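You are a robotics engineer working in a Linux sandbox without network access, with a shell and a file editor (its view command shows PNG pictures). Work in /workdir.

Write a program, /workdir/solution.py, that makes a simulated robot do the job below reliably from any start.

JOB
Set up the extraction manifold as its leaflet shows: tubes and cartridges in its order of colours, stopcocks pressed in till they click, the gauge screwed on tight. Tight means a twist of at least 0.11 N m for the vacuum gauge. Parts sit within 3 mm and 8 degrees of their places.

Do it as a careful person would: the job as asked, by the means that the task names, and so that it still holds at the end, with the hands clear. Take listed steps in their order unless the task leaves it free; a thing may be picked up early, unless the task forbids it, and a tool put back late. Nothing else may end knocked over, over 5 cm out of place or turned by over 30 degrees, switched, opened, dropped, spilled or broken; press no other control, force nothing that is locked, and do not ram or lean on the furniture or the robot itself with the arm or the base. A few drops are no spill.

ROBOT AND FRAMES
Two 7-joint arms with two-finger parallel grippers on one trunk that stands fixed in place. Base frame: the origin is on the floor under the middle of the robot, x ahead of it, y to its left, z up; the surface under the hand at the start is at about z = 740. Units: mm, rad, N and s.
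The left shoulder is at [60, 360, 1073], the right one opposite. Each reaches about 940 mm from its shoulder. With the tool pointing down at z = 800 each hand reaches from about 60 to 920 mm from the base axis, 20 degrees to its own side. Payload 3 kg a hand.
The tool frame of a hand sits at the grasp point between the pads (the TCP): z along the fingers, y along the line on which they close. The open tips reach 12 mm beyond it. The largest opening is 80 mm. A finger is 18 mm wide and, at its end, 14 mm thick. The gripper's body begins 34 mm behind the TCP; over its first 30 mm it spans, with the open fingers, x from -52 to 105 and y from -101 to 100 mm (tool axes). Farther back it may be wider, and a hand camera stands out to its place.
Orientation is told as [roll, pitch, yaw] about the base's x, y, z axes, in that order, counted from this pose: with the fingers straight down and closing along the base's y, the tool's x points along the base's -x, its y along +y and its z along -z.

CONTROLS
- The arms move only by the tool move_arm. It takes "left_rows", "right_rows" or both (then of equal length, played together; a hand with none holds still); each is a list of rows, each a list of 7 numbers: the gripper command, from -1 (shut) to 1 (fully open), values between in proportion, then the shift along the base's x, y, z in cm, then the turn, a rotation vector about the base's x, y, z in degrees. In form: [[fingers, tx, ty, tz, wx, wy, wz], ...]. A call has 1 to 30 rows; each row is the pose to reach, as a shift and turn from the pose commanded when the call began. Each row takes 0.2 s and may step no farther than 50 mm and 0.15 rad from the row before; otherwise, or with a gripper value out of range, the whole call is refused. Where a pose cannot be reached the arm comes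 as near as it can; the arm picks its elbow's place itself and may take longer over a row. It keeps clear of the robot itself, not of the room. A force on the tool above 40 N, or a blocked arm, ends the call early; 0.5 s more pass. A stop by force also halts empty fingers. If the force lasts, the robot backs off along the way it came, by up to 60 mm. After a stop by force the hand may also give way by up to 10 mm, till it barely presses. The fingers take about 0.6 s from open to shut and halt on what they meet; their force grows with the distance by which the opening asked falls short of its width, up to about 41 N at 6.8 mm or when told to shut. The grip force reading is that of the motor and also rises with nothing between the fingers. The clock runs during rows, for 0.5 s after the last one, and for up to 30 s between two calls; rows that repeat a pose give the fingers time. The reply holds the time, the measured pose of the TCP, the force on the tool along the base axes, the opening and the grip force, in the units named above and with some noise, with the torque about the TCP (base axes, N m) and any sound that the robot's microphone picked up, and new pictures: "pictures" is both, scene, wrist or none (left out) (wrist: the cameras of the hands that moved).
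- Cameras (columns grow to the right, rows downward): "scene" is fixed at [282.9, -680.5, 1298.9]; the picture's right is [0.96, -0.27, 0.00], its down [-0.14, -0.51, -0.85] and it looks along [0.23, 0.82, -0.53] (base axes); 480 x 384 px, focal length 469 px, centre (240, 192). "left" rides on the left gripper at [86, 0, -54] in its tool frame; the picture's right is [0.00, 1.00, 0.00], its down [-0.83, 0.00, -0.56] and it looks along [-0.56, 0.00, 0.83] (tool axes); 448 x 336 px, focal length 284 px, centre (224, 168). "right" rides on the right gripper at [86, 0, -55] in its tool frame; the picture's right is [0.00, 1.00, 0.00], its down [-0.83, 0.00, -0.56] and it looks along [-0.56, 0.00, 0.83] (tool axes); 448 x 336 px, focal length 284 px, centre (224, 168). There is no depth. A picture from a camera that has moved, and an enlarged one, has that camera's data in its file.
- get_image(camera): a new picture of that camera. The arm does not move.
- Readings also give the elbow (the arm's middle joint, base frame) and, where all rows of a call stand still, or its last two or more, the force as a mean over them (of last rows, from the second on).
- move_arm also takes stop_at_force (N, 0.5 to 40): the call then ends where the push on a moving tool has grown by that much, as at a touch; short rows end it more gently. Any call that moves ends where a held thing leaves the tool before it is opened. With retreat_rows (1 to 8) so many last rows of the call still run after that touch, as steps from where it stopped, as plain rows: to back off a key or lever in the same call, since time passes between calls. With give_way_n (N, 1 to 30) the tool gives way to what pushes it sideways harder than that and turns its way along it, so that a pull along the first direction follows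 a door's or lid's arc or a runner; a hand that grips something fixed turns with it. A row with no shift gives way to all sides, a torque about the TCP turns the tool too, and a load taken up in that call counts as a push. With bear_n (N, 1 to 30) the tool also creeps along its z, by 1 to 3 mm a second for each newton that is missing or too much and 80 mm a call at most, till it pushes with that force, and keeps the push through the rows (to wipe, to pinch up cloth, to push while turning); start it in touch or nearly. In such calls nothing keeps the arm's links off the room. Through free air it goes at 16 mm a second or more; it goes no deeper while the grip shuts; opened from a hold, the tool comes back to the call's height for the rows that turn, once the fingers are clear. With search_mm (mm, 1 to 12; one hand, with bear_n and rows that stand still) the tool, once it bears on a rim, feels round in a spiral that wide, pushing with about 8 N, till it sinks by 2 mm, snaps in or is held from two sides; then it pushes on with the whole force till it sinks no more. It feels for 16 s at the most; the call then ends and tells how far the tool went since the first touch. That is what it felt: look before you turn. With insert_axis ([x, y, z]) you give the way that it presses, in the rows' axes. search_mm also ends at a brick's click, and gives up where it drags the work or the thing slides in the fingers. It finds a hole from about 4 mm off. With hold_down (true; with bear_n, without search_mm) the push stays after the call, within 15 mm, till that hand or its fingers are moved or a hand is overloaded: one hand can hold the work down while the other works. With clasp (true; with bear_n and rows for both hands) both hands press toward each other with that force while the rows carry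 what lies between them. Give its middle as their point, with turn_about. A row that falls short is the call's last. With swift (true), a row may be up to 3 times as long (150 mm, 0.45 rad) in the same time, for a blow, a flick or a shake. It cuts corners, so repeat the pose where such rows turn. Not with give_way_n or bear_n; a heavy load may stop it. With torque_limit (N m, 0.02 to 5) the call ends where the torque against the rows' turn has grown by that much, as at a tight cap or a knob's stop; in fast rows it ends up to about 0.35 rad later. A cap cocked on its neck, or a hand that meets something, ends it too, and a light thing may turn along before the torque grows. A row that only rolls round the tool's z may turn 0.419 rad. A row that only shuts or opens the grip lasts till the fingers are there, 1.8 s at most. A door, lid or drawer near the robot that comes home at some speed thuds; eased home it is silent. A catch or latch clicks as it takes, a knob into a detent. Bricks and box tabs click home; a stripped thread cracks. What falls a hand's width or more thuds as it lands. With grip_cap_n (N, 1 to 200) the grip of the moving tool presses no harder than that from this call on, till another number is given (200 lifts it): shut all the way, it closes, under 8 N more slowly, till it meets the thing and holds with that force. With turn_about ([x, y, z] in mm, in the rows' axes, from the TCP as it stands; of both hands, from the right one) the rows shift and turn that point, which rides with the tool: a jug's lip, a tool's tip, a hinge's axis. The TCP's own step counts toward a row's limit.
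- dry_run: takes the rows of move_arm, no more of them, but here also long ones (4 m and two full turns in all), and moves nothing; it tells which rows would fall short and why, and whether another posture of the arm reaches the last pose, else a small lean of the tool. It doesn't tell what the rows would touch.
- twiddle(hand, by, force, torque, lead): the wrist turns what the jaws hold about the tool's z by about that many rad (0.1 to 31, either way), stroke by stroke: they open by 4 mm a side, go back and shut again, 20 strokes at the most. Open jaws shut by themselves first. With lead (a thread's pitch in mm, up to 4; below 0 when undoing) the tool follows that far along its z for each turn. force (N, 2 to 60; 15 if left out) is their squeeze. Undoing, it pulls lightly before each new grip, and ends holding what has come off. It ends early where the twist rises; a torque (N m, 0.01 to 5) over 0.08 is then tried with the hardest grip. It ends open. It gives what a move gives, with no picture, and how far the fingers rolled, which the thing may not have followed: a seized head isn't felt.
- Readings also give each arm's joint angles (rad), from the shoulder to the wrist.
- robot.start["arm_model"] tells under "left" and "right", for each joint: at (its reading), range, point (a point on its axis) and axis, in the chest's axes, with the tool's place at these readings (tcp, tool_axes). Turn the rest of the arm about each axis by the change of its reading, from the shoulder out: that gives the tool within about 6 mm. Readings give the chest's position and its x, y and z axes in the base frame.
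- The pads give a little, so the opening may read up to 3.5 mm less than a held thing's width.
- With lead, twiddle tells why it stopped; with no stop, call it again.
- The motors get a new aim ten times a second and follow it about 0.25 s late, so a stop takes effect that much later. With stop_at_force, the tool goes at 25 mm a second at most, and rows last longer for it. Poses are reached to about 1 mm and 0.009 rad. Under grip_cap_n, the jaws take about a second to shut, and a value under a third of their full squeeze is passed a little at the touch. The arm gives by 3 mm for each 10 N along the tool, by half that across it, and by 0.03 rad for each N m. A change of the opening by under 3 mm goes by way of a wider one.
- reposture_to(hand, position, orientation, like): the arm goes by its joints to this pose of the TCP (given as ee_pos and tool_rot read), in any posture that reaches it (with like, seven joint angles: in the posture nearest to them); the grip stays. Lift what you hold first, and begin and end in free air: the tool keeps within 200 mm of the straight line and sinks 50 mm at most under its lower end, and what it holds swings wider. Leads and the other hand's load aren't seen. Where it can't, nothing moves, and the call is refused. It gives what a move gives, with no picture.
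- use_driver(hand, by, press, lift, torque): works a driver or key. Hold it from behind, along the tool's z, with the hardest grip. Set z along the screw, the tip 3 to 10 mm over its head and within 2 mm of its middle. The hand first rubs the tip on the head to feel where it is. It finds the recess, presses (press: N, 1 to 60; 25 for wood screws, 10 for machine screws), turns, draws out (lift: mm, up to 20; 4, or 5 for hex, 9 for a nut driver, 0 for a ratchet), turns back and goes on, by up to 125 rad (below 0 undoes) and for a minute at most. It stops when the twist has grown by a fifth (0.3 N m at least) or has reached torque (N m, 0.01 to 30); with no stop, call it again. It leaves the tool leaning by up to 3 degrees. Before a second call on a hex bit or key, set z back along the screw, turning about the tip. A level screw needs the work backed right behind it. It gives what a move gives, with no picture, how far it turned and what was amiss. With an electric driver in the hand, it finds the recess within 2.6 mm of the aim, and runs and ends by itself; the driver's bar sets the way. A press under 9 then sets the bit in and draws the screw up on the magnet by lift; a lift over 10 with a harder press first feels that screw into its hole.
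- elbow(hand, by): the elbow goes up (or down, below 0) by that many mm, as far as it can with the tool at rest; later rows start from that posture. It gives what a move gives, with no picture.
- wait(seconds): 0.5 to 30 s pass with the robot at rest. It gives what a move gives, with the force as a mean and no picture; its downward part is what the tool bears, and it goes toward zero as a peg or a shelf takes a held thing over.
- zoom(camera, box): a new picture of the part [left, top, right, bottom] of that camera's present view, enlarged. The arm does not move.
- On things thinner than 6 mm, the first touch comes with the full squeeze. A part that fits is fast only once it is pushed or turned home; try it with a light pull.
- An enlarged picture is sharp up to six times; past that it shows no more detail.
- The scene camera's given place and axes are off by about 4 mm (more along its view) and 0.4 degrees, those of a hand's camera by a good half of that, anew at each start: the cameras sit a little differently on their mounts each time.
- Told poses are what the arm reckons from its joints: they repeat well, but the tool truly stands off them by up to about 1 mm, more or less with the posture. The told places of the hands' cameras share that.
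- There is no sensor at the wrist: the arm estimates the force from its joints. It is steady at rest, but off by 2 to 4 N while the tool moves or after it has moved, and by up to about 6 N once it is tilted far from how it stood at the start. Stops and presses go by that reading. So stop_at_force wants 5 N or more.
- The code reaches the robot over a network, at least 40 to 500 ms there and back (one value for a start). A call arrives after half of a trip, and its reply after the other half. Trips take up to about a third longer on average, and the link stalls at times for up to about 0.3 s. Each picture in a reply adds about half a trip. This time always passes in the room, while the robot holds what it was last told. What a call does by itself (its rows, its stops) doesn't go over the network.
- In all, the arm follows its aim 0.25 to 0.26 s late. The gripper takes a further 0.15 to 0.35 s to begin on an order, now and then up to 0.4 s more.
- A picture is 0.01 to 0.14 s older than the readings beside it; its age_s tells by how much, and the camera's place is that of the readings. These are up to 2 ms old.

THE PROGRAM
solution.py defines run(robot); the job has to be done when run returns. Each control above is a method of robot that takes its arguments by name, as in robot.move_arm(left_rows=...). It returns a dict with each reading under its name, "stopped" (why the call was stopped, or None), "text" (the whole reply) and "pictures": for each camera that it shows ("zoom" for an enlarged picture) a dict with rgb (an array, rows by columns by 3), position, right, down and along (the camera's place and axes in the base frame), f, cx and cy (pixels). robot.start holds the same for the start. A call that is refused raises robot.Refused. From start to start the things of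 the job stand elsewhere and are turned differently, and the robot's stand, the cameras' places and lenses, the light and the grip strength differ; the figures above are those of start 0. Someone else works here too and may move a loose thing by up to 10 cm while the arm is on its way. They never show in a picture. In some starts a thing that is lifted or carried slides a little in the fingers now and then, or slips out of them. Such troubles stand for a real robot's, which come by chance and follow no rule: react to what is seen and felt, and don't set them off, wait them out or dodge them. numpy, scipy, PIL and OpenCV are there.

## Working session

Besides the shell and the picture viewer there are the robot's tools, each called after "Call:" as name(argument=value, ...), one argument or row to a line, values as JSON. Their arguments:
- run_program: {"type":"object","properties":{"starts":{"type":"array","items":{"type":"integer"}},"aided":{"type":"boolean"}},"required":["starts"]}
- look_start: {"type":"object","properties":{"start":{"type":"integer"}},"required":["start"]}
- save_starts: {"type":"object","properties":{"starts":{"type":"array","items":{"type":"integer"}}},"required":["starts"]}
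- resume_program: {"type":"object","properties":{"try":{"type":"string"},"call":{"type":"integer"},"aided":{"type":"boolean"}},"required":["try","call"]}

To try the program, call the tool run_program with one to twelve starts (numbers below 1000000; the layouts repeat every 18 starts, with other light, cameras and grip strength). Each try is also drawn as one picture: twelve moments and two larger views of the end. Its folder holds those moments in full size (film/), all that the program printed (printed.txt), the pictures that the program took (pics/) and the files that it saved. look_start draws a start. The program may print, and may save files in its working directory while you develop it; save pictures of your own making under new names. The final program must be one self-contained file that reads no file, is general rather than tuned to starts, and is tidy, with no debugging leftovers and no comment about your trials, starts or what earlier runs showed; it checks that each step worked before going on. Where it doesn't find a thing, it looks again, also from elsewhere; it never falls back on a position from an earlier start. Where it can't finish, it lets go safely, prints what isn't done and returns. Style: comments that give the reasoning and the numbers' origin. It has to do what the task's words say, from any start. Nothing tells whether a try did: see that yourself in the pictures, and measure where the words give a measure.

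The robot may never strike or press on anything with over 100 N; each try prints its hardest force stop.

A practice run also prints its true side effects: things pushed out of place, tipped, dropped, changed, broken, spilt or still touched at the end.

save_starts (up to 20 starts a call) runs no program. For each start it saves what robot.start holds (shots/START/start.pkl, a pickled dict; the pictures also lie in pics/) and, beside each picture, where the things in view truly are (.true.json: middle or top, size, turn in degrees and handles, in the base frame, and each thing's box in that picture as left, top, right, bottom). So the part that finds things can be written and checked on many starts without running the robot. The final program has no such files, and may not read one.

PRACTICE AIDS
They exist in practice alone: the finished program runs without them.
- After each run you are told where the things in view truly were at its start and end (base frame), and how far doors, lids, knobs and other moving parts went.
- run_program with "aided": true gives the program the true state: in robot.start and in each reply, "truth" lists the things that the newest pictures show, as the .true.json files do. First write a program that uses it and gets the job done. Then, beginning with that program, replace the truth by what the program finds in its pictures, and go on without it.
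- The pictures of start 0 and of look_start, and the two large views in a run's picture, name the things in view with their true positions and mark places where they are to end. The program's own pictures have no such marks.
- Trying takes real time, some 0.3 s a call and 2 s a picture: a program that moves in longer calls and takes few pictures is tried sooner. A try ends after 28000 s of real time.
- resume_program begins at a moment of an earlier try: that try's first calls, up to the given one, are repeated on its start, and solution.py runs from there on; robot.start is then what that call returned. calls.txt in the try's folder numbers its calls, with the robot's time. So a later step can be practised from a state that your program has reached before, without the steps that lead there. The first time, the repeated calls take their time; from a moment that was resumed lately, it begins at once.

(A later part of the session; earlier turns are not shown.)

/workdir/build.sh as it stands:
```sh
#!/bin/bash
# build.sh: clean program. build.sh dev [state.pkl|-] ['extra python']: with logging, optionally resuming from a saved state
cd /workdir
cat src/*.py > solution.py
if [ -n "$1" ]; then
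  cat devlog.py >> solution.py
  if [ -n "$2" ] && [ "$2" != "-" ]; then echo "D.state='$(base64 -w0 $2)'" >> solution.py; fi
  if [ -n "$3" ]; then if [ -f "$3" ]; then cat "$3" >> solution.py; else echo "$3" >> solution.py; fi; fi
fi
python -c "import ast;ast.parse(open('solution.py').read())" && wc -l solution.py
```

```bash
cd /workdir; cut -c1-190 runs/020_start2/log.txt | grep -v "twiddle" | head -230
```

```text
[4 5s]   measure lid [0.91] moved [ 1.9 -0.5  0.2] [ 0. -0.  0.] at [587. 338. 768.] tilt 0 ERR [ 1.8 -0.1  0.7] ttilt 0 dyaw -0.0
[4 5s]   measure carrier [0.66] moved [ 2.  -0.9 -0. ] [-0. -0. -0.] at [462. 338. 802.] tilt 0 ERR [ 1.8 -0.4 -0. ] ttilt 0 dyaw -0.2
[4 5s]   measure gauge [0.95] moved [-2.2 -2.6  1.2] [-0. -0.  0.] at [338. 186. 757.] tilt 0 ERR [ 2.6 -0.1  1.2] ttilt 0
[4 5s]   measure tank [0.36] moved [1.2 0.2 0.2] [-0. -0. -1.] at [551.  80. 812.] tilt 0 ERR [0.9 0.7 0.4] ttilt 0 dyaw -0.6
[13 37s]   locate yellow cartridge [0.6, 0.3] p [ 353. -119.  753.] at [ 356. -122.  753.] tilt 84 ERR [ 0.4  2.3 -4.1] ttilt 84
[14 37s]   locate blue cartridge [0.17, 0.73] p [621. -13. 753.] at [627.   3. 755.] tilt 88 ERR [1.4 2.1 0. ] ttilt 88
[15 37s]   locate stopcock [0.43, 0.21] p [330.  16. 747.] at [320.  16. 746.] tilt 89 ERR [ 1.   0.9 -0.5] ttilt 90
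[16 37s]   locate stopcock [0.41, 0.12] p [ 359. -200.  753.] at [ 365. -203.  752.] tilt 90 ERR [ 1.4  1.4 -0.2] ttilt 90
[17 37s]   locate stopcock [0.4, 0.1] p [ 453. -290.  747.] at [ 444. -292.  746.] tilt 90 ERR [ 1.2  1.  -0.5] ttilt 90
[21 50s]   locate green cartridge [0.66, 0.08] p [452. 217. 753.] at [463. 216. 755.] tilt 88 ERR [ 0.8 -1.2 -0. ] ttilt 88
[22 50s]   locate stopcock [0.45, 0.13] p [632.  76. 753.] at [627.  72. 752.] tilt 90 ERR [-0.3 -1.3 -0.1] ttilt 90
[27 62s]   locate red cartridge [0.68, 0.38] p [479. 117. 753.] at [479. 113. 755.] tilt 88 ERR [-0.4 -1.7 -0.1] ttilt 88
[27 62s] STEP sink_carrier state26 cpu 29 pics 17
[29 66s]   measure tank [0.45] moved [-1.5 -0.8 -0.9] [-0.  0.  1.] at [550.  79. 812.] tilt 0 ERR [-0.2 -0.1 -0.5] ttilt 0 dyaw -0.0
[29 66s] PICK carrier
[31 71s]   measure carrier [0.82] moved [-1.7  0.7  0.2] [-0.  0.  0.] at [460. 338. 802.] tilt 0 ERR [0.1 0.4 0.2] ttilt 0 dyaw -0.0
[31 71s]   grasp carrier left cost 4.1 toolz [-0. -0. -1.] w 24 axis [ 0.  0. -1.] at [  0.   0. 108.]
[36 78s]   holds left p[460.  339.2 899.2] z[-0. -0. -1.] F[-0.9, -0.6, -3.1] gap 13.7 gf 30.9
[37 78s]   grip carrier [0.75, 0.75] slid [0.7 0.3 0.1] [-0. -0. -0.] at [460. 339. 847.] tilt 0 ERR [ 0.1  1.2 -0.6] ttilt 0 dyaw -0.0
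[39 82s]   grip carrier [0.58, 0.52] slid [-0.1 -0.   0.3] [-0. -0.  0.] at [549. 107. 948.] tilt 0 ERR [ 0.4  0.8 -0.6] ttilt 0 dyaw 0.1
[42 91s]   lower carrier off [ 0.8 -0.4  3.2] left p[550.4 107.9 864.7] z[-0. -0. -1.] F[-2.6, 0.2, 3.7] gap 13.7 gf 31.6
[46 96s]   measure carrier [0.58] moved [ 0.6 -0.5  0.2] [-0. -0. -0.] at [550. 107. 813.] tilt 0 ERR [ 0.4  0.4 -0.3] ttilt 0 dyaw -0.4
[46 96s] STEP stand_tube red 69.0 state45 cpu 31 pics 22
[46 96s] PICK red tube
[49 106s]   measure red tube [0.74] moved [ 0.6  0.  -0. ] [-0. -0.  0.] at [ 610. -174.  796.] tilt 0 ERR [0.2 0.3 0.4] ttilt 0
[49 106s]   grasp red tube right cost 2.5 toolz [-0. -0. -1.] w 26 axis [-0. -0. -1.] at [-0. -0. 99.]
[54 114s]   holds right p[ 610.3 -173.7  891. ] z[-0. -0. -1.] F[-0.8, -0.3, -0.9] gap 15.5 gf 18.8
[55 114s]   grip red tube [0.81, 0.84] slid [-0.1 -0.1  0.3] [0. 0. 0.] at [ 610. -174.  842.] tilt 0 ERR [ 0.2  0.5 -0.1] ttilt 0
[57 117s]   grip red tube [0.79, 0.82] slid [-0.2 -0.   0.2] [ 0.  0. -0.] at [551. 177. 941.] tilt 0 ERR [-0.9  1.4 -0.6] ttilt 1
[60 126s]   lower red tube off [ 0.5 -0.4 -0.2] right p[551.1 176.5 862. ] z[-0.   -0.01 -1.  ] F[-0.6, 1.9, -0.7] gap 15.5 gf 19.6
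[64 130s]   measure red tube [0.78] moved [-0.5 -0.7  0. ] [ 0.  0. -0.] at [550. 176. 810.] tilt 0 ERR [-0.6  0.7 -1. ] ttilt 0
[64 130s] STEP stand_tube yellow 29.0 state63 cpu 33 pics 26
[64 130s] PICK yellow tube
[66 133s]   measure yellow tube [0.86] moved [0.3 0.3 0. ] [ 0. -0.  0.] at [610. -89. 796.] tilt 0 ERR [-0.   0.6  0.4] ttilt 0
[66 133s]   grasp yellow tube right cost 2.2 toolz [-0. -0. -1.] w 26 axis [-0. -0. -1.] at [-0. -0. 99.]
[71 140s]   holds right p[609.6 -90.2 889.9] z[ 0. -0. -1.] F[-2.3, 0.1, -1.5] gap 15.5 gf 19.2
[72 140s]   grip yellow tube [0.89, 0.89] slid [ 0.1 -0.   0.1] [-0.  0.  0.] at [610. -90. 841.] tilt 0 ERR [-0.4  0.3  0.7] ttilt 0
[74 143s]   grip yellow tube [0.91, 0.93] slid [-0.3  0.   0.3] [ 0. -0. -0.] at [551. 138. 942.] tilt 0 ERR [-0.4  0.8  0.3] ttilt 0
[77 152s]   lower yellow tube off [ 0.3  0.2 -0.1] right p[550.9 135.9 862.6] z[-0. -0. -1.] F[0.2, -0.3, -0.9] gap 15.5 gf 19.4
[81 156s]   measure yellow tube [0.82] moved [0.2 0.2 0. ] [ 0. -0. -0.] at [551. 137. 810.] tilt 0 ERR [-0.2  0.6 -0.9] ttilt 0
[81 156s] STEP stand_tube green -29.0 state80 cpu 34 pics 30
[81 156s] PICK green tube
[83 160s]   measure green tube [0.61] moved [ 0.5  0.2 -0.1] [-0. -0.  0.] at [ 610. -215.  796.] tilt 0 ERR [0.1 0.6 0.4] ttilt 0
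[83 160s]   grasp green tube right cost 2.3 toolz [-0. -0. -1.] w 26 axis [-0. -0. -1.] at [-0. -0. 99.]
[88 167s]   holds right p[ 609.7 -214.9  890.2] z[-0. -0. -1.] F[-2.2, 0.2, -0.5] gap 15.5 gf 18.8
[89 167s]   grip green tube [0.7, 0.74] slid [-0.5 -0.1  0.2] [-0. -0. -0.] at [ 610. -215.  841.] tilt 0 ERR [ 0.7  1.3 -0.2] ttilt 0
[91 170s]   grip green tube [0.71, 0.75] slid [-0.3 -0.1  0.3] [ 0. -0.  0.] at [550.  79. 942.] tilt 0 ERR [-0.5  1.1  0.2] ttilt 1
[94 180s]   lower green tube off [-0.3  0.4  0.1] right p[550.6  78.6 863.3] z[-0.01 -0.01 -1.  ] F[0.0, -0.3, -0.1] gap 15.5 gf 19.0
[98 183s]   measure green tube [0.71] moved [-0.5  0.6  0. ] [-0. -0.  0.] at [550.  79. 810.] tilt 0 ERR [-0.3  1.  -0.6] ttilt 0
[98 183s] STEP stand_tube blue -69.0 state97 cpu 36 pics 34
[98 183s] PICK blue tube
[100 186s]   measure blue tube [0.68] moved [ 0.6  0.4 -0. ] [-0. -0.  0.] at [ 610. -131.  796.] tilt 0 ERR [0.2 0.7 0.3] ttilt 0
[100 186s]   grasp blue tube right cost 2.0 toolz [-0. -0. -1.] w 26 axis [-0. -0. -1.] at [-0. -0. 99.]
[105 194s]   holds right p[ 609.6 -130.9  890.4] z[ 0. -0. -1.] F[-2.4, 0.4, -0.7] gap 15.5 gf 19.1
[106 194s]   grip blue tube [0.7, 0.72] slid [ 0.1 -0.   0.1] [-0.  0. -0.] at [ 610. -131.  841.] tilt 0 ERR [0.6 0.8 0.7] ttilt 0
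[108 196s]   grip blue tube [0.79, 0.82] slid [-0.2  0.   0.3] [-0. -0.  0.] at [550.  38. 943.] tilt 0 ERR [-0.4  0.4 -0.1] ttilt 0
[111 205s]   lower blue tube off [-0.2  0.3 -0.2] right p[550.1  38.4 863.4] z[-0.  0. -1.] F[-1.6, -0.1, 0.7] gap 15.5 gf 19.3
[115 209s]   measure blue tube [0.46] moved [-0.3 -0.5  0. ] [ 0. -0.  0.] at [550.  38. 811.] tilt 0 ERR [-0.5 -0.  -0.4] ttilt 0
[115 209s] STEP move_tank state114 cpu 51 pics 38
[115 209s] PICK tank
[117 226s]   measure tank [0.36] moved [ 0.2  1.9 -0.2] [-0. -0. -0.] at [550.  81. 811.] tilt 0 ERR [-0.2  1.8 -0.6] ttilt 0 dyaw -0.3
[117 226s]   grasp tank right cost 4.2 toolz [-0.    0.13 -0.99] w 18 axis [-0.14  0.   -0.99] at [ 16.4 -40.5 116.9]
[122 234s]   holds right p[509.9 110.8 889. ] z[-0.01  0.13 -0.99] F[-2.3, -1.1, -18.9] gap 9.7 gf 30.9
[124 239s]      ! move_arm ["stopped in row 5 (right hand): the force on the tool changed by as much as was asked; the commanded pose now lies on the row's line, as far along as t"]
[124 239s]   lower tank off [-2.5  1.9  6.6] right p[376.8 341.2 867.3] z[ 0.07  0.13 -0.99] F[0.7, -1.0, -17.9] gap 9.9 gf 31.2
[131 254s]   measure tank [0.26] moved [-7.   2.7 -0.2] [ 0. -0.  1.] at [414. 312. 812.] tilt 0 ERR [ 0.5  1.2 -0.2] ttilt 0 dyaw 0.7
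[131 254s] STEP free None state130 cpu 53 pics 40
[131 254s] SHIFT stopcock
[131 254s] PICK stopcock
[133 262s]   measure stopcock [0.59] moved [ 0.6  1.5 -0. ] [-1.  1.  1.] at [627.  73. 752.] tilt 90 ERR [ 0.2  0.2 -0.2] ttilt 90
[133 262s]   grasp stopcock left cost 1.8 toolz [-0.07  0.05 -1.  ] w 44 axis [ 1.   -0.    0.08] at [-13.2   0.    6.4]
[138 272s]   holds left p[621.6  71.1 805.4] z[-0.07  0.05 -1.  ] F[-0.9, -0.3, -2.3] gap 22.7 gf 31.4
[140 279s]   lower stopcock off [-0.4  0.6 -0.9] left p[409.5 -11.1 760.3] z[-0.06 -0.07 -1.  ] F[-0.9, -0.9, -1.2] gap 22.7 gf 31.1
[145 286s]   locate stopcock [0.41, 0.22] p [409. -11. 753.] at [412.  -8. 752.] tilt 91 ERR [ 0.4 -0.4  0.3] ttilt 90
[145 286s] STEP free red state144 cpu 60 pics 42
[145 286s] SHIFT red cartridge
[145 286s] PICK red cartridge
[148 300s]   measure red cartridge [0.21] moved [0. 0. 0.] [0. 0. 0.] at [479. 113. 755.] tilt 88 ERR [11.6 -4.7 -0.1] ttilt 88
[150 302s]   measure red cartridge [0.24] moved [0. 0. 0.] [0. 0. 0.] at [479. 113. 755.] tilt 88 ERR [11.6 -4.7 -0.1] ttilt 88
[152 305s]   measure red cartridge [0.18] moved [0. 0. 0.] [0. 0. 0.] at [479. 113. 755.] tilt 88 ERR [11.6 -4.7 -0.1] ttilt 88
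[152 305s] TROUBLE <run_path>.Trouble: the red cartridge is not where it should be
[156 310s]   locate red cartridge [0.73, 0.31] p [471. 136. 753.] at [465. 118. 755.] tilt 87 ERR [-1.5  0.  -0.1] ttilt 88
[156 310s] SHIFT red cartridge
[156 310s] PICK red cartridge
[158 316s]   measure red cartridge [0.68] moved [1.3 0.5 0.4] [-1.  0.  0.] at [467. 119. 755.] tilt 88 ERR [-0.3  0.5 -0.3] ttilt 88
[158 316s]   grasp red cartridge left cost 2.7 toolz [ 0.13  0.41 -0.9 ] w 26 axis [ 0.92 -0.    0.4 ] at [-27.1   0.   -1.7]
[163 325s]   holds left p[465.4 114.4 809.4] z[ 0.12  0.41 -0.9 ] F[-2.0, -0.4, -1.1] gap 13.9 gf 31.2
[165 331s]   lower red cartridge off [ 0.2 -0.   0.7] left p[558.1 520.3 761. ] z[-0.3   0.31 -0.9 ] F[-1.2, -1.8, -1.1] gap 13.9 gf 30.6
[170 337s]   locate red cartridge [0.64, 0.39] p [551. 528. 751.] at [555. 523. 748.] tilt 88 ERR [-0.3  0.3 -0.5] ttilt 88
[170 337s] STEP free blue state169 cpu 72 pics 49
[170 337s] SHIFT blue cartridge
[170 337s] PICK blue cartridge
[172 344s]   measure blue cartridge [0.7] moved [ 1.9 -2.7  0.2] [ 1. -0.  0.] at [629.   0. 755.] tilt 89 ERR [ 0.5  0.3 -0.2] ttilt 88
[172 344s]   grasp blue cartridge left cost 2.8 toolz [ 0.22  0.42 -0.88] w 27 axis [-0.87  0.   -0.49] at [25.1 -0.  25.1]
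[177 353s]   holds left p[626.9  -3.6 808.7] z[ 0.21  0.42 -0.88] F[-1.6, -2.0, 0.2] gap 13.9 gf 31.5
[180 368s]   lower blue cartridge off [ 0.3  0.7 -0.1] left p[630.7 546.8 760.8] z[ 0.03 -0.47 -0.88] F[-2.7, -0.9, -0.4] gap 13.9 gf 31.3
[185 373s]   locate blue cartridge [0.67, 0.38] p [631. 549. 751.] at [631. 542. 748.] tilt 87 ERR [ 0.2  0.7 -0.5] ttilt 88
[185 373s] STEP move_tank state184 cpu 80 pics 51
[185 373s] PICK tank
[189 386s]   measure tank [0.21] moved [0. 0. 0.] [0. 0. 0.] at [414. 312. 812.] tilt 0 ERR [ 0.5  1.2 -0.2] ttilt 0 dyaw 0.7
[192 395s]   measure tank [0.28] moved [ 0.2 -0.6 -0.4] [ 0. -0. -0.] at [414. 312. 811.] tilt 0 ERR [ 0.7  0.6 -0.6] ttilt 0 dyaw 0.7
[192 395s]   grasp tank right cost 10.2 toolz [-0.    0.14 -0.99] w 18 axis [-0.14  0.   -0.99] at [ 16.4 -40.5 116.9]
[199 411s]   holds right p[372.9 339.7 887.5] z[-0.02  0.14 -0.99] F[-0.6, -0.3, -22.3] gap 9.2 gf 30.9
[201 415s]      ! move_arm ["stopped in row 6 (right hand): the force on the tool changed by as much as was asked; the commanded pose now lies on the row's line, as far along as t"]
[201 415s]   lower tank off [0.2 0.4 9.4] right p[524.5 110.1 870.3] z[ 0.08  0.13 -0.99] F[-0.3, -1.7, -17.5] gap 10.8 gf 30.2
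[206 423s]   measure tank [0.41] moved [-10.2   1.8  -0.7] [ 0. -0.  1.] at [556.  81. 812.] tilt 0 ERR [ 0.1  0.3 -0.3] ttilt 0 dyaw 0.3
[206 423s] STEP close_lid state205 cpu 83 pics 54
[206 423s] PICK lid
[210 436s]   measure lid [0.74] moved [-1.3  0.3  1.3] [-0. -0.  0.] at [586. 338. 769.] tilt 0 ERR [0.5 0.2 2. ] ttilt 0 dyaw 0.0
[210 436s]   grasp lid left cost 2.8 toolz [-0.14 -0.   -0.99] w 24 axis [ 0.14  0.   -0.99] at [-4.7  0.  33.7]
[215 444s]   holds left p[584.6 338.1 827.2] z[-0.14 -0.   -0.99] F[-1.1, 0.7, -5.7] gap 13.9 gf 30.9
[216 444s]   grip lid [0.93, 0.94] slid [1.  0.2 0.2] [-0. -0. -0.] at [584. 338. 815.] tilt 0 ERR [0.5 0.1 1.7] ttilt 0 dyaw 0.0
[218 447s]   grip lid [0.29, 0.31] slid [-0.3 -0.  -0.1] [ 0. -0.  0.] at [556. 111. 914.] tilt 0 ERR [ 0.3 -0.3  1.7] ttilt 0 dyaw 0.1
[220 450s]   lower lid off [0.2 0.1 2.9] left p[555.9 110.6 907.2] z[-0.14 -0.   -0.99] F[-1.5, 1.2, 3.3] gap 13.9 gf 31.0
[225 458s]   measure lid [0.95] moved [ 0.3 -0.2  0.3] [ 0. -0. -0.] at [556. 110. 895.] tilt 0 ERR [1.2 0.3 2.1] ttilt 0 dyaw 0.3
[225 458s] STEP press_stopcock 29.0 state224 cpu 85 pics 58
[225 458s] PICK stopcock
[228 470s]   measure stopcock [0.57] moved [-0.8  0.3  0.2] [-2. -3.  0.] at [412.  -8. 752.] tilt 91 ERR [-0.3 -0.2  0.2] ttilt 90
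[228 470s]   grasp stopcock left cost 2.1 toolz [ 0.3   0.42 -0.86] w 24 axis [-0.86  0.   -0.5 ] at [12.5  0.  18.4]
[233 479s]   holds left p[408.7 -20.7 808.1] z[ 0.3   0.43 -0.85] F[-2.0, 0.2, -3.9] gap 12.9 gf 30.9
[234 479s]   grip stopcock [0.59, 0.59] slid [-0.  -0.1  1. ] [ 3. -0.  2.] at [412.  -8. 797.] tilt 91 ERR [0.8 0.5 0. ] ttilt 90
[237 486s]   grip stopcock [0.33, 0.29] slid [-0.6  0.   0.6] [ 1. -0.  0.] at [550. 179. 922.] tilt 0 ERR [ 0.4 -0.2 -0.3] ttilt 1
[239 489s]   lower stopcock off [-0.4  0.  -0.3] left p[557.7 190.2 914.8] z[-0.16 -0.85 -0.51] F[-1.7, 1.3, 0.4] gap 12.9 gf 30.9
[242 493s] PICK stopcock
[244 498s]   measure stopcock [0.56] moved [-0.3 -0.2 -0. ] [-0. -0.  0.] at [551. 179. 900.] tilt 0 ERR [ 0.6  0.1 -0.1] ttilt 0
[244 498s]   grasp stopcock left cost 1.7 toolz [-0. -0. -1.] w 24 axis [-0. -0. -1.] at [-0. -0. 24.]
[249 506s]   holds left p[555.5 179.3 960.7] z[-0.   -0.01 -1.  ] F[-2.4, 1.0, -2.6] gap 13.4 gf 30.9
[250 506s]   grip stopcock [0.55, 0.56] slid [-0.1  0.1  0. ] [-0. -1.  0.] at [551. 179. 944.] tilt 1 ERR [ 0.5 -0.2 -0.7] ttilt 0
[252 508s]   grip stopcock [0.57, 0.58] slid [ 0.1 -0.  -0. ] [-0. -0.  0.] at [551. 140. 922.] tilt 0 ERR [ 0.1 -0.3 -0.5] ttilt 1
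[254 512s]      ! move_arm ['heard: snap']
[254 512s]   lower stopcock off [-0.1 -0.5  2.2] left p[555.9 139.1 914.5] z[-0.    0.01 -1.  ] F[-2.8, 0.5, 5.3] gap 13.4 gf 31.5
[258 516s]   measure stopcock [0.58] moved [-0.   1.6 -0. ] [ 0. -0.  2.] at [551. 141. 899.] tilt 0 ERR [ 0.   1.7 -0. ] ttilt 0
[258 516s] STEP press_stopcock -29.0 state257 cpu 91 pics 65
[258 516s] PICK stopcock
[262 530s]   measure stopcock [0.48] moved [-0.8 -1.2 -0.2] [ 1. -3.  1.] at [ 443. -293.  746.] tilt 90 ERR [ 0.3 -0.2 -0.4] ttilt 90
[262 530s]   grasp stopcock right cost 4.4 toolz [ 0.06 -0.32 -0.95] w 24 axis [-0.95 -0.   -0.32] at [19.9  0.  16.2]
[267 538s]   holds right p[ 434.9 -278.2  800.7] z[ 0.06 -0.32 -0.95] F[-1.8, 0.2, -1.1] gap 13.2 gf 30.8
[268 538s]   grip stopcock [0.65, 0.65] slid [-0.6 -0.1 -1.4] [2. 0. 1.] at [ 443. -292.  792.] tilt 90 ERR [ 0.7  0.9 -0.1] ttilt 89
[271 545s]   grip stopcock [0.52, 0.51] slid [-0.1 -0.   0.1] [-0.  0.  0.] at [561.  44. 923.] tilt 1 ERR [-0.2  1.6  0.6] ttilt 1
[273 548s]   lower stopcock off [-0.5  0.4 -0. ] right p[558.6  34.  918.3] z[-0.31  0.9  -0.32] F[-1.1, -4.7, -1.6] gap 13.0 gf 30.4
[276 552s] PICK stopcock
[279 560s]   measure stopcock [0.57] moved [-0.6  0.3  0. ] [ 0. -0. -2.] at [560.  44. 900.] tilt 0 ERR [0.4 1.  0.3] ttilt 0
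[279 560s]   grasp stopcock right cost 3.1 toolz [-0. -0. -1.] w 24 axis [ 0.  0. -1.] at [ 0.  0. 24.]
[284 568s]   holds right p[555.3  41.3 961.1] z[-0.   -0.01 -1.  ] F[-1.2, -1.3, -0.9] gap 13.4 gf 30.2
[285 568s]   grip stopcock [0.55, 0.55] slid [ 0.   0.1 -0.1] [-0. -0. -0.] at [560.  43. 945.] tilt 0 ERR [-0.1  0.3 -0.1] ttilt 0
[288 575s]   grip stopcock [0.42, 0.41] slid [-0.3  0.   0.2] [ 0. -1. -1.] at [552.  81. 922.] tilt 0 ERR [-0.2  1.  -0.2] ttilt 1
[290 579s]      ! move_arm ['heard: snap']
[290 579s]   lower stopcock off [-0.1  0.1  2.8] right p[556.3  81.  915.4] z[ 0.   -0.01 -1.  ] F[-4.1, -0.4, 3.9] gap 13.4 gf 30.8
[294 583s]   measure stopcock [0.37] moved [-0.2 -3.  -0. ] [-0. -0. -4.] at [551.  79. 899.] tilt 0 ERR [ 0.2 -1.3  0.1] ttilt 0
[294 583s] STEP press_stopcock 69.0 state293 cpu 98 pics 72
[294 583s] PICK stopcock
[297 596s]   measure stopcock [0.56] moved [-1.1 -0.7  0.7] [-1. -2.  0.] at [ 364. -203.  752.] tilt 90 ERR [0.4 0.6 0.5] ttilt 90
[297 596s]   grasp stopcock left cost 5.4 toolz [-0.    0.22 -0.98] w 24 axis [-0.98 -0.   -0.22] at [18.2 -0.  14.9]
[302 605s]   holds left p[ 367.1 -216.6  809.5] z[-0.01  0.22 -0.98] F[-0.9, 0.4, -2.0] gap 12.3 gf 31.1
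[303 605s]   grip stopcock [0.62, 0.63] slid [0.1 0.1 1.3] [1. 1. 0.] at [ 364. -203.  796.] tilt 91 ERR [0.3 0.4 0.3] ttilt 90
[306 612s]   grip stopcock [0.43, 0.45] slid [-0.5 -0.1  0.2] [-1.  1. -0.] at [550. 179. 922.] tilt 0 ERR [ 0.1  0.  -0.4] ttilt 1
[308 615s]   lower stopcock off [ 0.2 -0.   0.1] left p[560.2 191.1 915.4] z[-0.32 -0.93 -0.19] F[-1.5, 2.8, 0.4] gap 12.3 gf 31.0
[311 619s] PICK stopcock
[313 624s]   measure stopcock [0.54] moved [ 0.3 -0.9 -0. ] [-0. -0. -1.] at [551. 178. 900.] tilt 0 ERR [ 0.1 -0.5 -0.1] ttilt 0
[313 624s]   grasp stopcock left cost 1.8 toolz [-0. -0. -1.] w 24 axis [-0. -0. -1.] at [-0. -0. 24.]
[318 634s]   holds left p[556.  178.1 961. ] z[ 0.   -0.01 -1.  ] F[-0.8, -0.2, -1.5] gap 13.3 gf 30.8
[319 634s]   grip stopcock [0.41, 0.41] slid [-0.3 -0.  -0.9] [ 0. -0.  0.] at [551. 178. 946.] tilt 1 ERR [ 0.  -0.2 -0.5] ttilt 0
[321 637s]   grip stopcock [0.56, 0.56] slid [-0.2 -0.   0. ] [-0. -0.  1.] at [551. 179. 921.] tilt 1 ERR [ 0.  -0.9 -0.6] ttilt 0
[323 640s]      ! move_arm ['heard: snap']
[323 640s]   lower stopcock off [ 0.2 -0.3  2.7] left p[556.1 179.4 914.1] z[-0.    0.01 -1.  ] F[-1.3, -1.8, 4.2] gap 13.3 gf 31.3
[327 645s]   measure stopcock [0.56] moved [-0.1 -0.7 -0. ] [-0.  0.  0.] at [551. 179. 899.] tilt 0 ERR [-0.3 -1.4 -0.1] ttilt 0
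[327 645s] STEP press_stopcock -69.0 state326 cpu 103 pics 79
[327 645s] SHIFT stopcock
[327 645s] PICK stopcock
[329 654s]   measure stopcock [0.53] moved [-0.5 -1.1 -0.1] [-0.  0. -0.] at [320.  15. 745.] tilt 89 ERR [ 0.5 -0.3 -0.6] ttilt 90
[329 654s]   grasp stopcock left cost 3.7 toolz [-0.37  0.2  -0.91] w 46 axis [-0.9   0.   -0.43] at [ 7.   0.  13.8]
[334 664s]   holds left p[317.1  10.2 801.2] z[-0.37  0.21 -0.9 ] F[-0.2, -1.7, -3.5] gap 29.3 gf 30.7
[336 670s]   lower stopcock off [-0.1  0.3 -0.5] left p[410.7 -10.9 763.5] z[-0.01  0.43 -0.9 ] F[-0.8, -1.6, 0.2] gap 29.3 gf 30.8
[341 677s]   locate stopcock [0.37, 0.19] p [410. -11. 754.] at [413. -12. 752.] tilt 90 ERR [-0.3 -1.2  0.1] ttilt 90
[341 677s] PICK stopcock
[343 683s]   measure stopcock [0.54] moved [0.4 0.7 0.5] [2. 1. 0.] at [413. -11. 752.] tilt 91 ERR [ 0.  -0.5  0.3] ttilt 90
[343 683s]   grasp stopcock left cost 4.1 toolz [ 0.41  0.61 -0.68] w 24 axis [-0.7  -0.   -0.72] at [ 8.5  0.  22.2]
[348 693s]   holds left p[400.8 -19.5 807. ] z[ 0.4   0.61 -0.68] F[-2.6, -0.2, -2.4] gap 12.5 gf 30.9
[349 693s]   grip stopcock [0.59, 0.6] slid [ 0.2 -0.   0.6] [ 0. -1.  1.] at [413. -10. 796.] tilt 91 ERR [ 0.7  0.7 -0.3] ttilt 90
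[352 700s]   grip stopcock [0.42, 0.38] slid [-0.4 -0.1  0.2] [ 0. -0.  0.] at [552.  39. 922.] tilt 0 ERR [ 0.3  0.1 -0.4] ttilt 1
[354 703s]   lower stopcock off [0.5 0.4 0.5] left p[564.5  34.2 917.8] z[-0.49  0.48 -0.72] F[-1.8, 1.7, 1.2] gap 12.5 gf 31.0
[357 707s] PICK stopcock
[360 715s]   measure stopcock [0.55] moved [ 0.   0.2 -0.1] [-0. -0. -1.] at [552.  39. 900.] tilt 0 ERR [0.2 0.1 0.2] ttilt 0
[360 715s]   grasp stopcock left cost 1.5 toolz [-0. -0. -1.] w 24 axis [-0. -0. -1.] at [-0. -0. 24.]
[365 724s]   holds left p[556.3  41.3 961.1] z[ 0. -0. -1.] F[-0.3, -0.6, -2.7] gap 13.4 gf 30.6
[366 724s]   grip stopcock [0.54, 0.53] slid [-0.2  0.1  0.4] [-0. -1. -1.] at [552.  39. 945.] tilt 1 ERR [ 0.1 -0.2 -0.1] ttilt 0
[368 727s]   grip stopcock [0.55, 0.55] slid [-0.2 -0.1  0.1] [ 0. -1.  1.] at [552.  41. 922.] tilt 1 ERR [ 0.1 -0.5 -0.3] ttilt 0
[370 731s]      ! move_arm ['heard: snap']
[370 731s]   lower stopcock off [-0.9 -0.5  2.3] left p[555.8  40.8 914.9] z[-0.01  0.02 -1.  ] F[-4.3, -0.3, 5.3] gap 13.4 gf 30.8
[374 735s]   measure stopcock [0.6] moved [-1.  -0.1 -0. ] [ 0. -0.  2.] at [551.  41. 899.] tilt 0 ERR [-0.5  0.   0.3] ttilt 0
[374 735s] STEP plug_cartridge yellow None state373 cpu 117 pics 88
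[374 735s] PICK yellow cartridge
[378 749s]   measure yellow cartridge [0.28] moved [ 2.4  1.3 -1.8] [ 7. -1.  1.] at [ 358. -121.  754.] tilt 78 ERR [-0.7  0.8 -1.8] ttilt 85
[378 749s]   grasp yellow cartridge right cost 3.0 toolz [ 0.26 -0.46 -0.85] w 26 axis [-0.72 -0.   -0.69] at [32.1  0.  43.8]
[383 758s]   holds right p[ 347.3 -103.2  813.4] z[ 0.26 -0.45 -0.85] F[-2.1, 1.0, -1.9] gap 13.9 gf 30.7
[384 758s]   grip yellow cartridge [0.46, 0.45] slid [ 0.5 -0.1 -0.6] [ 0.  1. -0.] at [ 358. -122.  800.] tilt 79 ERR [ 0.1  1.3 -1.9] ttilt 84
[386 764s]   grip yellow cartridge [0.45, 0.46] slid [0. 0. 0.] [-0. -0.  0.] at [557. 141. 968.] tilt 0 ERR [-0.2  3.   0.8] ttilt 5
[388 767s]      ! move_arm ["stopped in row 7 (right hand): the force on the tool changed by as much as was asked; the commanded pose now lies on the row's line, as far along as t"]
[388 767s]   lower yellow cartridge off [ 0.2  0.3 12.2] right p[557.7 132.6 978.5] z[-0.13  0.72 -0.68] F[-1.7, -3.4, -4.2] gap 13.9 gf 31.0
[390 768s]   grip yellow cartridge [0.47, 0.62] slid [ 2.8 -0.1 -2.1] [-0.  7.  0.] at [556. 137. 959.] tilt 8 ERR [ 0.4 -1.6 -0.4] ttilt 5
[392 771s]      ! move_arm ["stopped in row 9 (right hand): the force on the tool changed by as much as was asked; the commanded pose now lies on the row's line, as far along as t"]
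[392 771s]   lower yellow cartridge off [ 0.6 -0.  11.6] right p[557.7 133.3 977.6] z[-0.13  0.81 -0.58] F[-1.4, -2.5, -1.6] gap 13.9 gf 30.7
[395 775s]      ! move_arm ["stopped in row 8 (right hand): the force on the tool changed by as much as was asked; the commanded pose now lies on the row's line, as far along as t"]
[395 775s]   lower yellow cartridge off [ 0.2 -0.3 11.6] right p[560.3 132.9 977.6] z[-0.13  0.81 -0.58] F[-2.1, -1.3, -1.3] gap 13.9 gf 31.1
[398 779s]      ! move_arm ["stopped in row 8 (right hand): the force on the tool changed by as much as was asked; the commanded pose now lies on the row's line, as far along as t"]
[398 779s]   lower yellow cartridge off [ 0.6  0.3 11.4] right p[554.7 133.7 977.4] z[-0.13  0.81 -0.58] F[-1.6, -3.3, -2.4] gap 13.9 gf 30.5
[400 780s]   grip yellow cartridge [0.57, 0.51] slid [-0.8  0.   0.5] [-0. -2.  0.] at [553. 142. 959.] tilt 1 ERR [ 0.4 -0.5  0.2] ttilt 2
[402 783s]      ! move_arm ["stopped in row 8 (right hand): the force on the tool changed by as much as was asked; the commanded pose now lies on the row's line, as far along as t"]
[402 783s]   lower yellow cartridge off [ 0.5 -0.1 11.8] right p[559.  135.3 977.7] z[-0.13  0.79 -0.6 ] F[-1.3, -1.7, -0.8] gap 13.9 gf 31.1
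[405 788s]   lower yellow cartridge off [ 0.3 -0.4  1.8] right p[555.8 129.8 967.7] z[-0.13  0.79 -0.6 ] F[-1.8, -2.5, 2.5] gap 13.9 gf 31.3
[409 792s]   measure yellow cartridge [0.71] moved [-1.  -2.8 -1.1] [ 0.  0. -0.] at [555. 138. 945.] tilt 0 ERR [ 0.1 -0.7  0.6] ttilt 0
[409 792s] STEP plug_cartridge green None state408 cpu 123 pics 94
[409 792s] SHIFT green cartridge
[409 792s] PICK green cartridge
[412 805s]   measure green cartridge [0.66] moved [-1.1  4.5  0.6] [-0.  1.  1.] at [462. 221. 755.] tilt 89 ERR [-0.2 -0.2  0.1] ttilt 88
[412 805s]   grasp green cartridge right cost 3.0 toolz [ 0.03 -0.   -1.  ] w 26 axis [-1.    0.    0.01] at [23.1  0.   6.6]
[417 814s]   holds right p[454.6 221.2 806.8] z[ 0.03  0.   -1.  ] F[-1.3, -0.3, -1.1] gap 14.4 gf 31.2
[420 823s]   lower green cartridge off [-0.2  0.4  0.3] right p[448.6 275.3 764. ] z[-0.01  0.03 -1.  ] F[-1.0, -1.7, 0.1] gap 14.4 gf 30.8
[426 836s]   locate green cartridge [0.37, 0.31] p [450. 289. 757.] at [451. 281. 755.] tilt 87 ERR [ 2.3  0.1 -0.4] ttilt 88
[426 836s] PICK green cartridge
[428 841s]   measure green cartridge [0.68] moved [-2.9  0.6 -0.3] [-0.  0. -3.] at [450. 282. 754.] tilt 88 ERR [ 0.8  0.7 -0.8] ttilt 88
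[428 841s]   grasp green cartridge left cost 2.4 toolz [-0.05 -0.61 -0.79] w 26 axis [-0.77 -0.   -0.64] at [34.7  0.  41.6]
[433 850s]   holds left p[451.3 305.8 809.7] z[-0.05 -0.61 -0.79] F[-1.3, 0.6, -3.0] gap 13.9 gf 31.1
[434 850s]   grip green cartridge [0.7, 0.5] slid [ 0.1 -0.1  0.1] [ 0.  1. -0.] at [449. 282. 799.] tilt 88 ERR [ 0.4  0.8 -0.3] ttilt 88
[438 862s]   grip green cartridge [0.57, 0.57] slid [ 0.  0. -0.] [ 0.  0. -0.] at [556.  79. 968.] tilt 0 ERR [ 0.6  0.5 -0.1] ttilt 0
[440 866s]      ! move_arm ["stopped in row 6 (left hand): the force on the tool changed by as much as was asked; the commanded pose now lies on the row's line, as far along as th"]
[440 866s]   lower green cartridge off [ 0.1  0.1 11.3] left p[565.6  83.4 978.4] z[-0.7  -0.35 -0.62] F[-2.5, -0.2, -0.2] gap 13.9 gf 30.7
[442 866s]   grip green cartridge [0.56, 0.56] slid [-0.   0.1 -0. ] [ 0. -0. -0.] at [556.  79. 959.] tilt 1 ERR [ 0.2 -0.3  0.1] ttilt 0
[444 870s]      ! move_arm ["stopped in row 8 (left hand): the force on the tool changed by as much as was asked; the commanded pose now lies on the row's line, as far along as th"]
[444 870s]   lower green cartridge off [-0.2 -0.3 11.1] left p[565.2  82.6 978.3] z[-0.69 -0.35 -0.63] F[-1.9, -1.7, -0.9] gap 13.9 gf 30.7
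```

View /workdir/runs/020_start2/film.png

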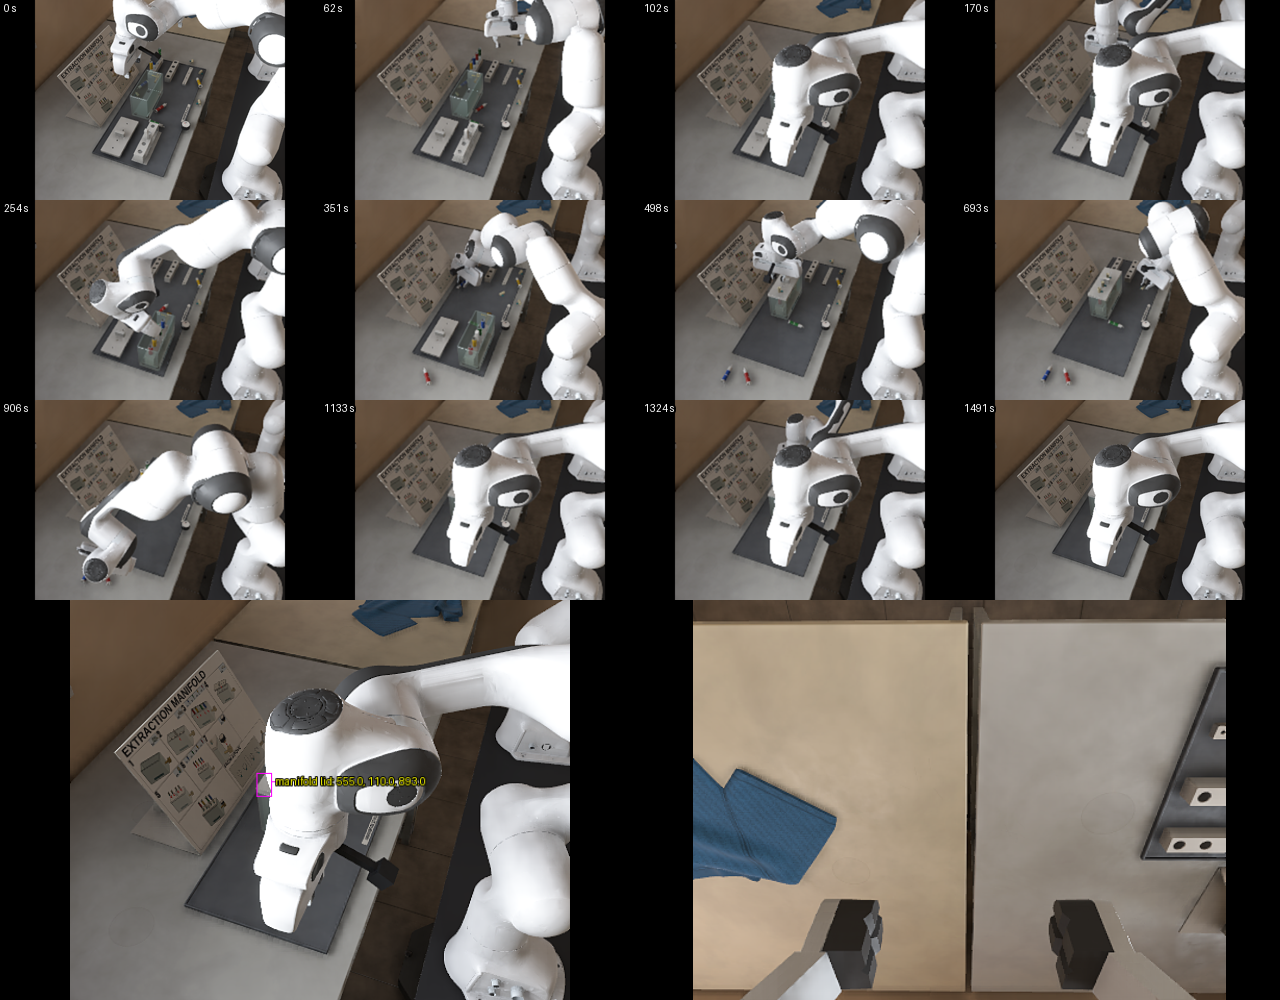

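```bash
cd /workdir && wc -l src/*.py && cat tmp/o1.txt | tail -30 && cat tmp/o2.txt | tail -30 && ls runs
```

```text
  166 src/a_geometry.py
  274 src/b_fitting.py
  191 src/c_things.py
  202 src/d_arm.py
  238 src/e_bench.py
   60 src/f_mover.py
  196 src/g_eyes.py
  210 src/h_hands.py
  262 src/i_job.py
 1799 total
1 [550. 108.] ok cpu 132 t 746 carrL4 ~cL5 sR3 ~sR2 sR2 ~sR3 sL2 ~sL5 sR3 sR4 cR2 cR7 cL5 ~cL5 cR2 gaugR5
3 [500.  58.] ok cpu 122 t 697 lidL3 sR7 ~sR5 sR2 ~sL6 sL2 ~cR2 ~sR5 sR2 cL7 cL6 cL10 cR2 gaugR4
2 [550. 108.] ok cpu 131 t 741 carrL4 tankR4 ~sL2 ~cL3 ~cL3 tankR4 sL2 sR3 sL4 sR7 cR2 cR8 cL2 cL5 gaugR3
0 [550. 108.] ok cpu 164 t 771 carrR4 sR4 sR6 ~sL3 sR6 ~sL5 sR2 ~cL11 cR2 cL5 ~cR10 cR7 ~cL5 cR2 gaugR3
4 [650. 158.] ok cpu 170 t 840 tL4 tankL2 ~cR4 ~cR9 tankL2 sR6 ~sR4 sR2 sL4 ~sL5 sL2 ~sL5 sR2 sL4 ~cL5 cL2 cR2 cR5 cR4 gaugR3
Trouble: no hand has room to take the stopcock.
Trouble: no hand has room to take the stopcock.
Trouble: no hand has room to take the stopcock.
Trouble: no hand has room to take the stopcock.
Trouble: no hand has room to take the stopcock.
5 [500. 158.] FAIL it went wrong 5 times over [('stopcock', array([  30., -182.]), -78), ('red cartridge', array([-181., -378.]), 106), ('yellow cartridge', array([  93., -381.]), -168), ('green cartridge', array([-154.,   78.]), -50), ('blue cartridge', array([-126., -153.]), -8), ('gauge', array([-189.,  -52.]), 80)] cpu 74 t 442 carrL6 tankR2 ~sR2 tankR2 lidL3 sL2 sL4 sL6
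11 [550. 108.] ok cpu 143 t 654 carrL4 sR2 sL4 sL3 ~sL4 sL2 ~sL5 sL2 ~cR2 cR2 cR9 cL4 cR2 gaugR3
Trouble: no hand has room to take the red tube.
Trouble: no hand has room to take the red tube.
Trouble: no hand has room to take the red tube.
Trouble: no hand has room to take the red tube.
Trouble: no hand has room to take the red tube.
13 [700. 108.] FAIL it went wrong 5 times over [('stopcock', array([ -51., -390.]), 121), ('stopcock', array([  92., -127.]), -168), ('stopcock', array([-143.,    9.]), 10), ('stopcock', array([-201., -206.]), 25), ('red cartridge', array([-109., -375.]), 104), ('yellow cartridge', array([-193., -269.]), -179), ('green cartridge', array([-176., -144.]), 25), ('blue cartridge', array([-184., -102.]), -145), ('gauge', array([-182., -341.]), 90)] cpu 5 t 48
14 [500. 108.] ok cpu 113 t 690 carrR4 tankR2 ~sR3 tankR2 lidL3 sL2 sR2 sL7 ~sL5 sL2 cR2 cR9 cL3 cR9 gaugR5
9 [500.   8.] ok cpu 115 t 713 lidL3 sR3 sL3 ~sL7 sR3 ~sR7 sR2 cL2 cR7 cL2 ~cL4 cR3 gaugR5
6 [600. 108.] ok cpu 130 t 777 tankR2 ~sL2 tankR2 sL2 ~sR6 sR2 sR4 ~sR6 sR4 sR10 cL7 cR3 cL2 ~cR2 cL6 gaugR2
12 [600.   8.] ok cpu 149 t 788 tankR2 ~sR2 ~cL2 tankR2 sR2 sR2 ~sR6 sR5 ~cR2 ~sR5 sR2 cR2 cR4 cL2 cR2 gaugR3
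7 [600. 158.] ok cpu 155 t 693 sR2 sR7 ~sL4 sR3 ~sR7 sR2 cL2 cR6 ~cR2 cR5 cR7 gaugL4
8 [650.  58.] ok cpu 167 t 855 tankR2 ~sR3 ~cL3 ~cL2 tankR2 sR2 sR3 sL2 ~sR6 sR3 ~cR3 ~sR5 sR2 cL2 cL5 cL2 cR2 gaugR2
10 [650. 108.] ok cpu 145 t 763 tL5 tR3 tankL3 ~cL2 tankL2 sL4 sR2 sR4 ~sR4 sL2 ~cR3 ~sR2 sR2 sR4 cL2 cR2 cL4 cR2 gaugR3
15 [500. 208.] ok cpu 129 t 625 carrL6 lidL3 sR3 sR3 sL4 sL5 ~sL2 sR2 sR4 cR3 cL2 cR6 cL6 gaugR3
Trouble: there is no clear spot for the yellow cartridge.
Trouble: no hand has room to take the stopcock.
Trouble: no hand has room to take the stopcock.
Trouble: no hand has room to take the red cartridge.
Trouble: no hand has room to take the red cartridge.
16 [500.   8.] ok cpu 178 t 876 tankL2 ~cL3 ~cL5 ~cL2 ~sL8 tankL2 lidL3 sR3 sR3 sR6 sR3 ~sR3 sL2 ~sR9 sR2 sR3 cL2 cL4 ~cR3 ~cR2 cR7 cL7 gaugL4
17 [500.   8.] ok cpu 113 t 769 tankR3 ~cL2 tankR3 lidL3 sR5 sR3 ~sR4 sR2 ~sL4 sL2 ~sL4 sL2 cR2 cL2 cL3 cL7 gaugR5
002_start1
003_start4
004_start4
005_start6
006_start6
007_start1
008_start6
009_start2
009_start6
009_start8
010_start0
010_start1
010_start10
010_start11
010_start12
010_start13
010_start14
010_start3
010_start4
010_start5
010_start7
010_start9
011_start15
011_start16
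011_start17
012_start2
013_start2
014_start2
015_start2
016_start2
017_start2
018_start2
019_start2
020_start0
020_start12
020_start15
020_start2
```

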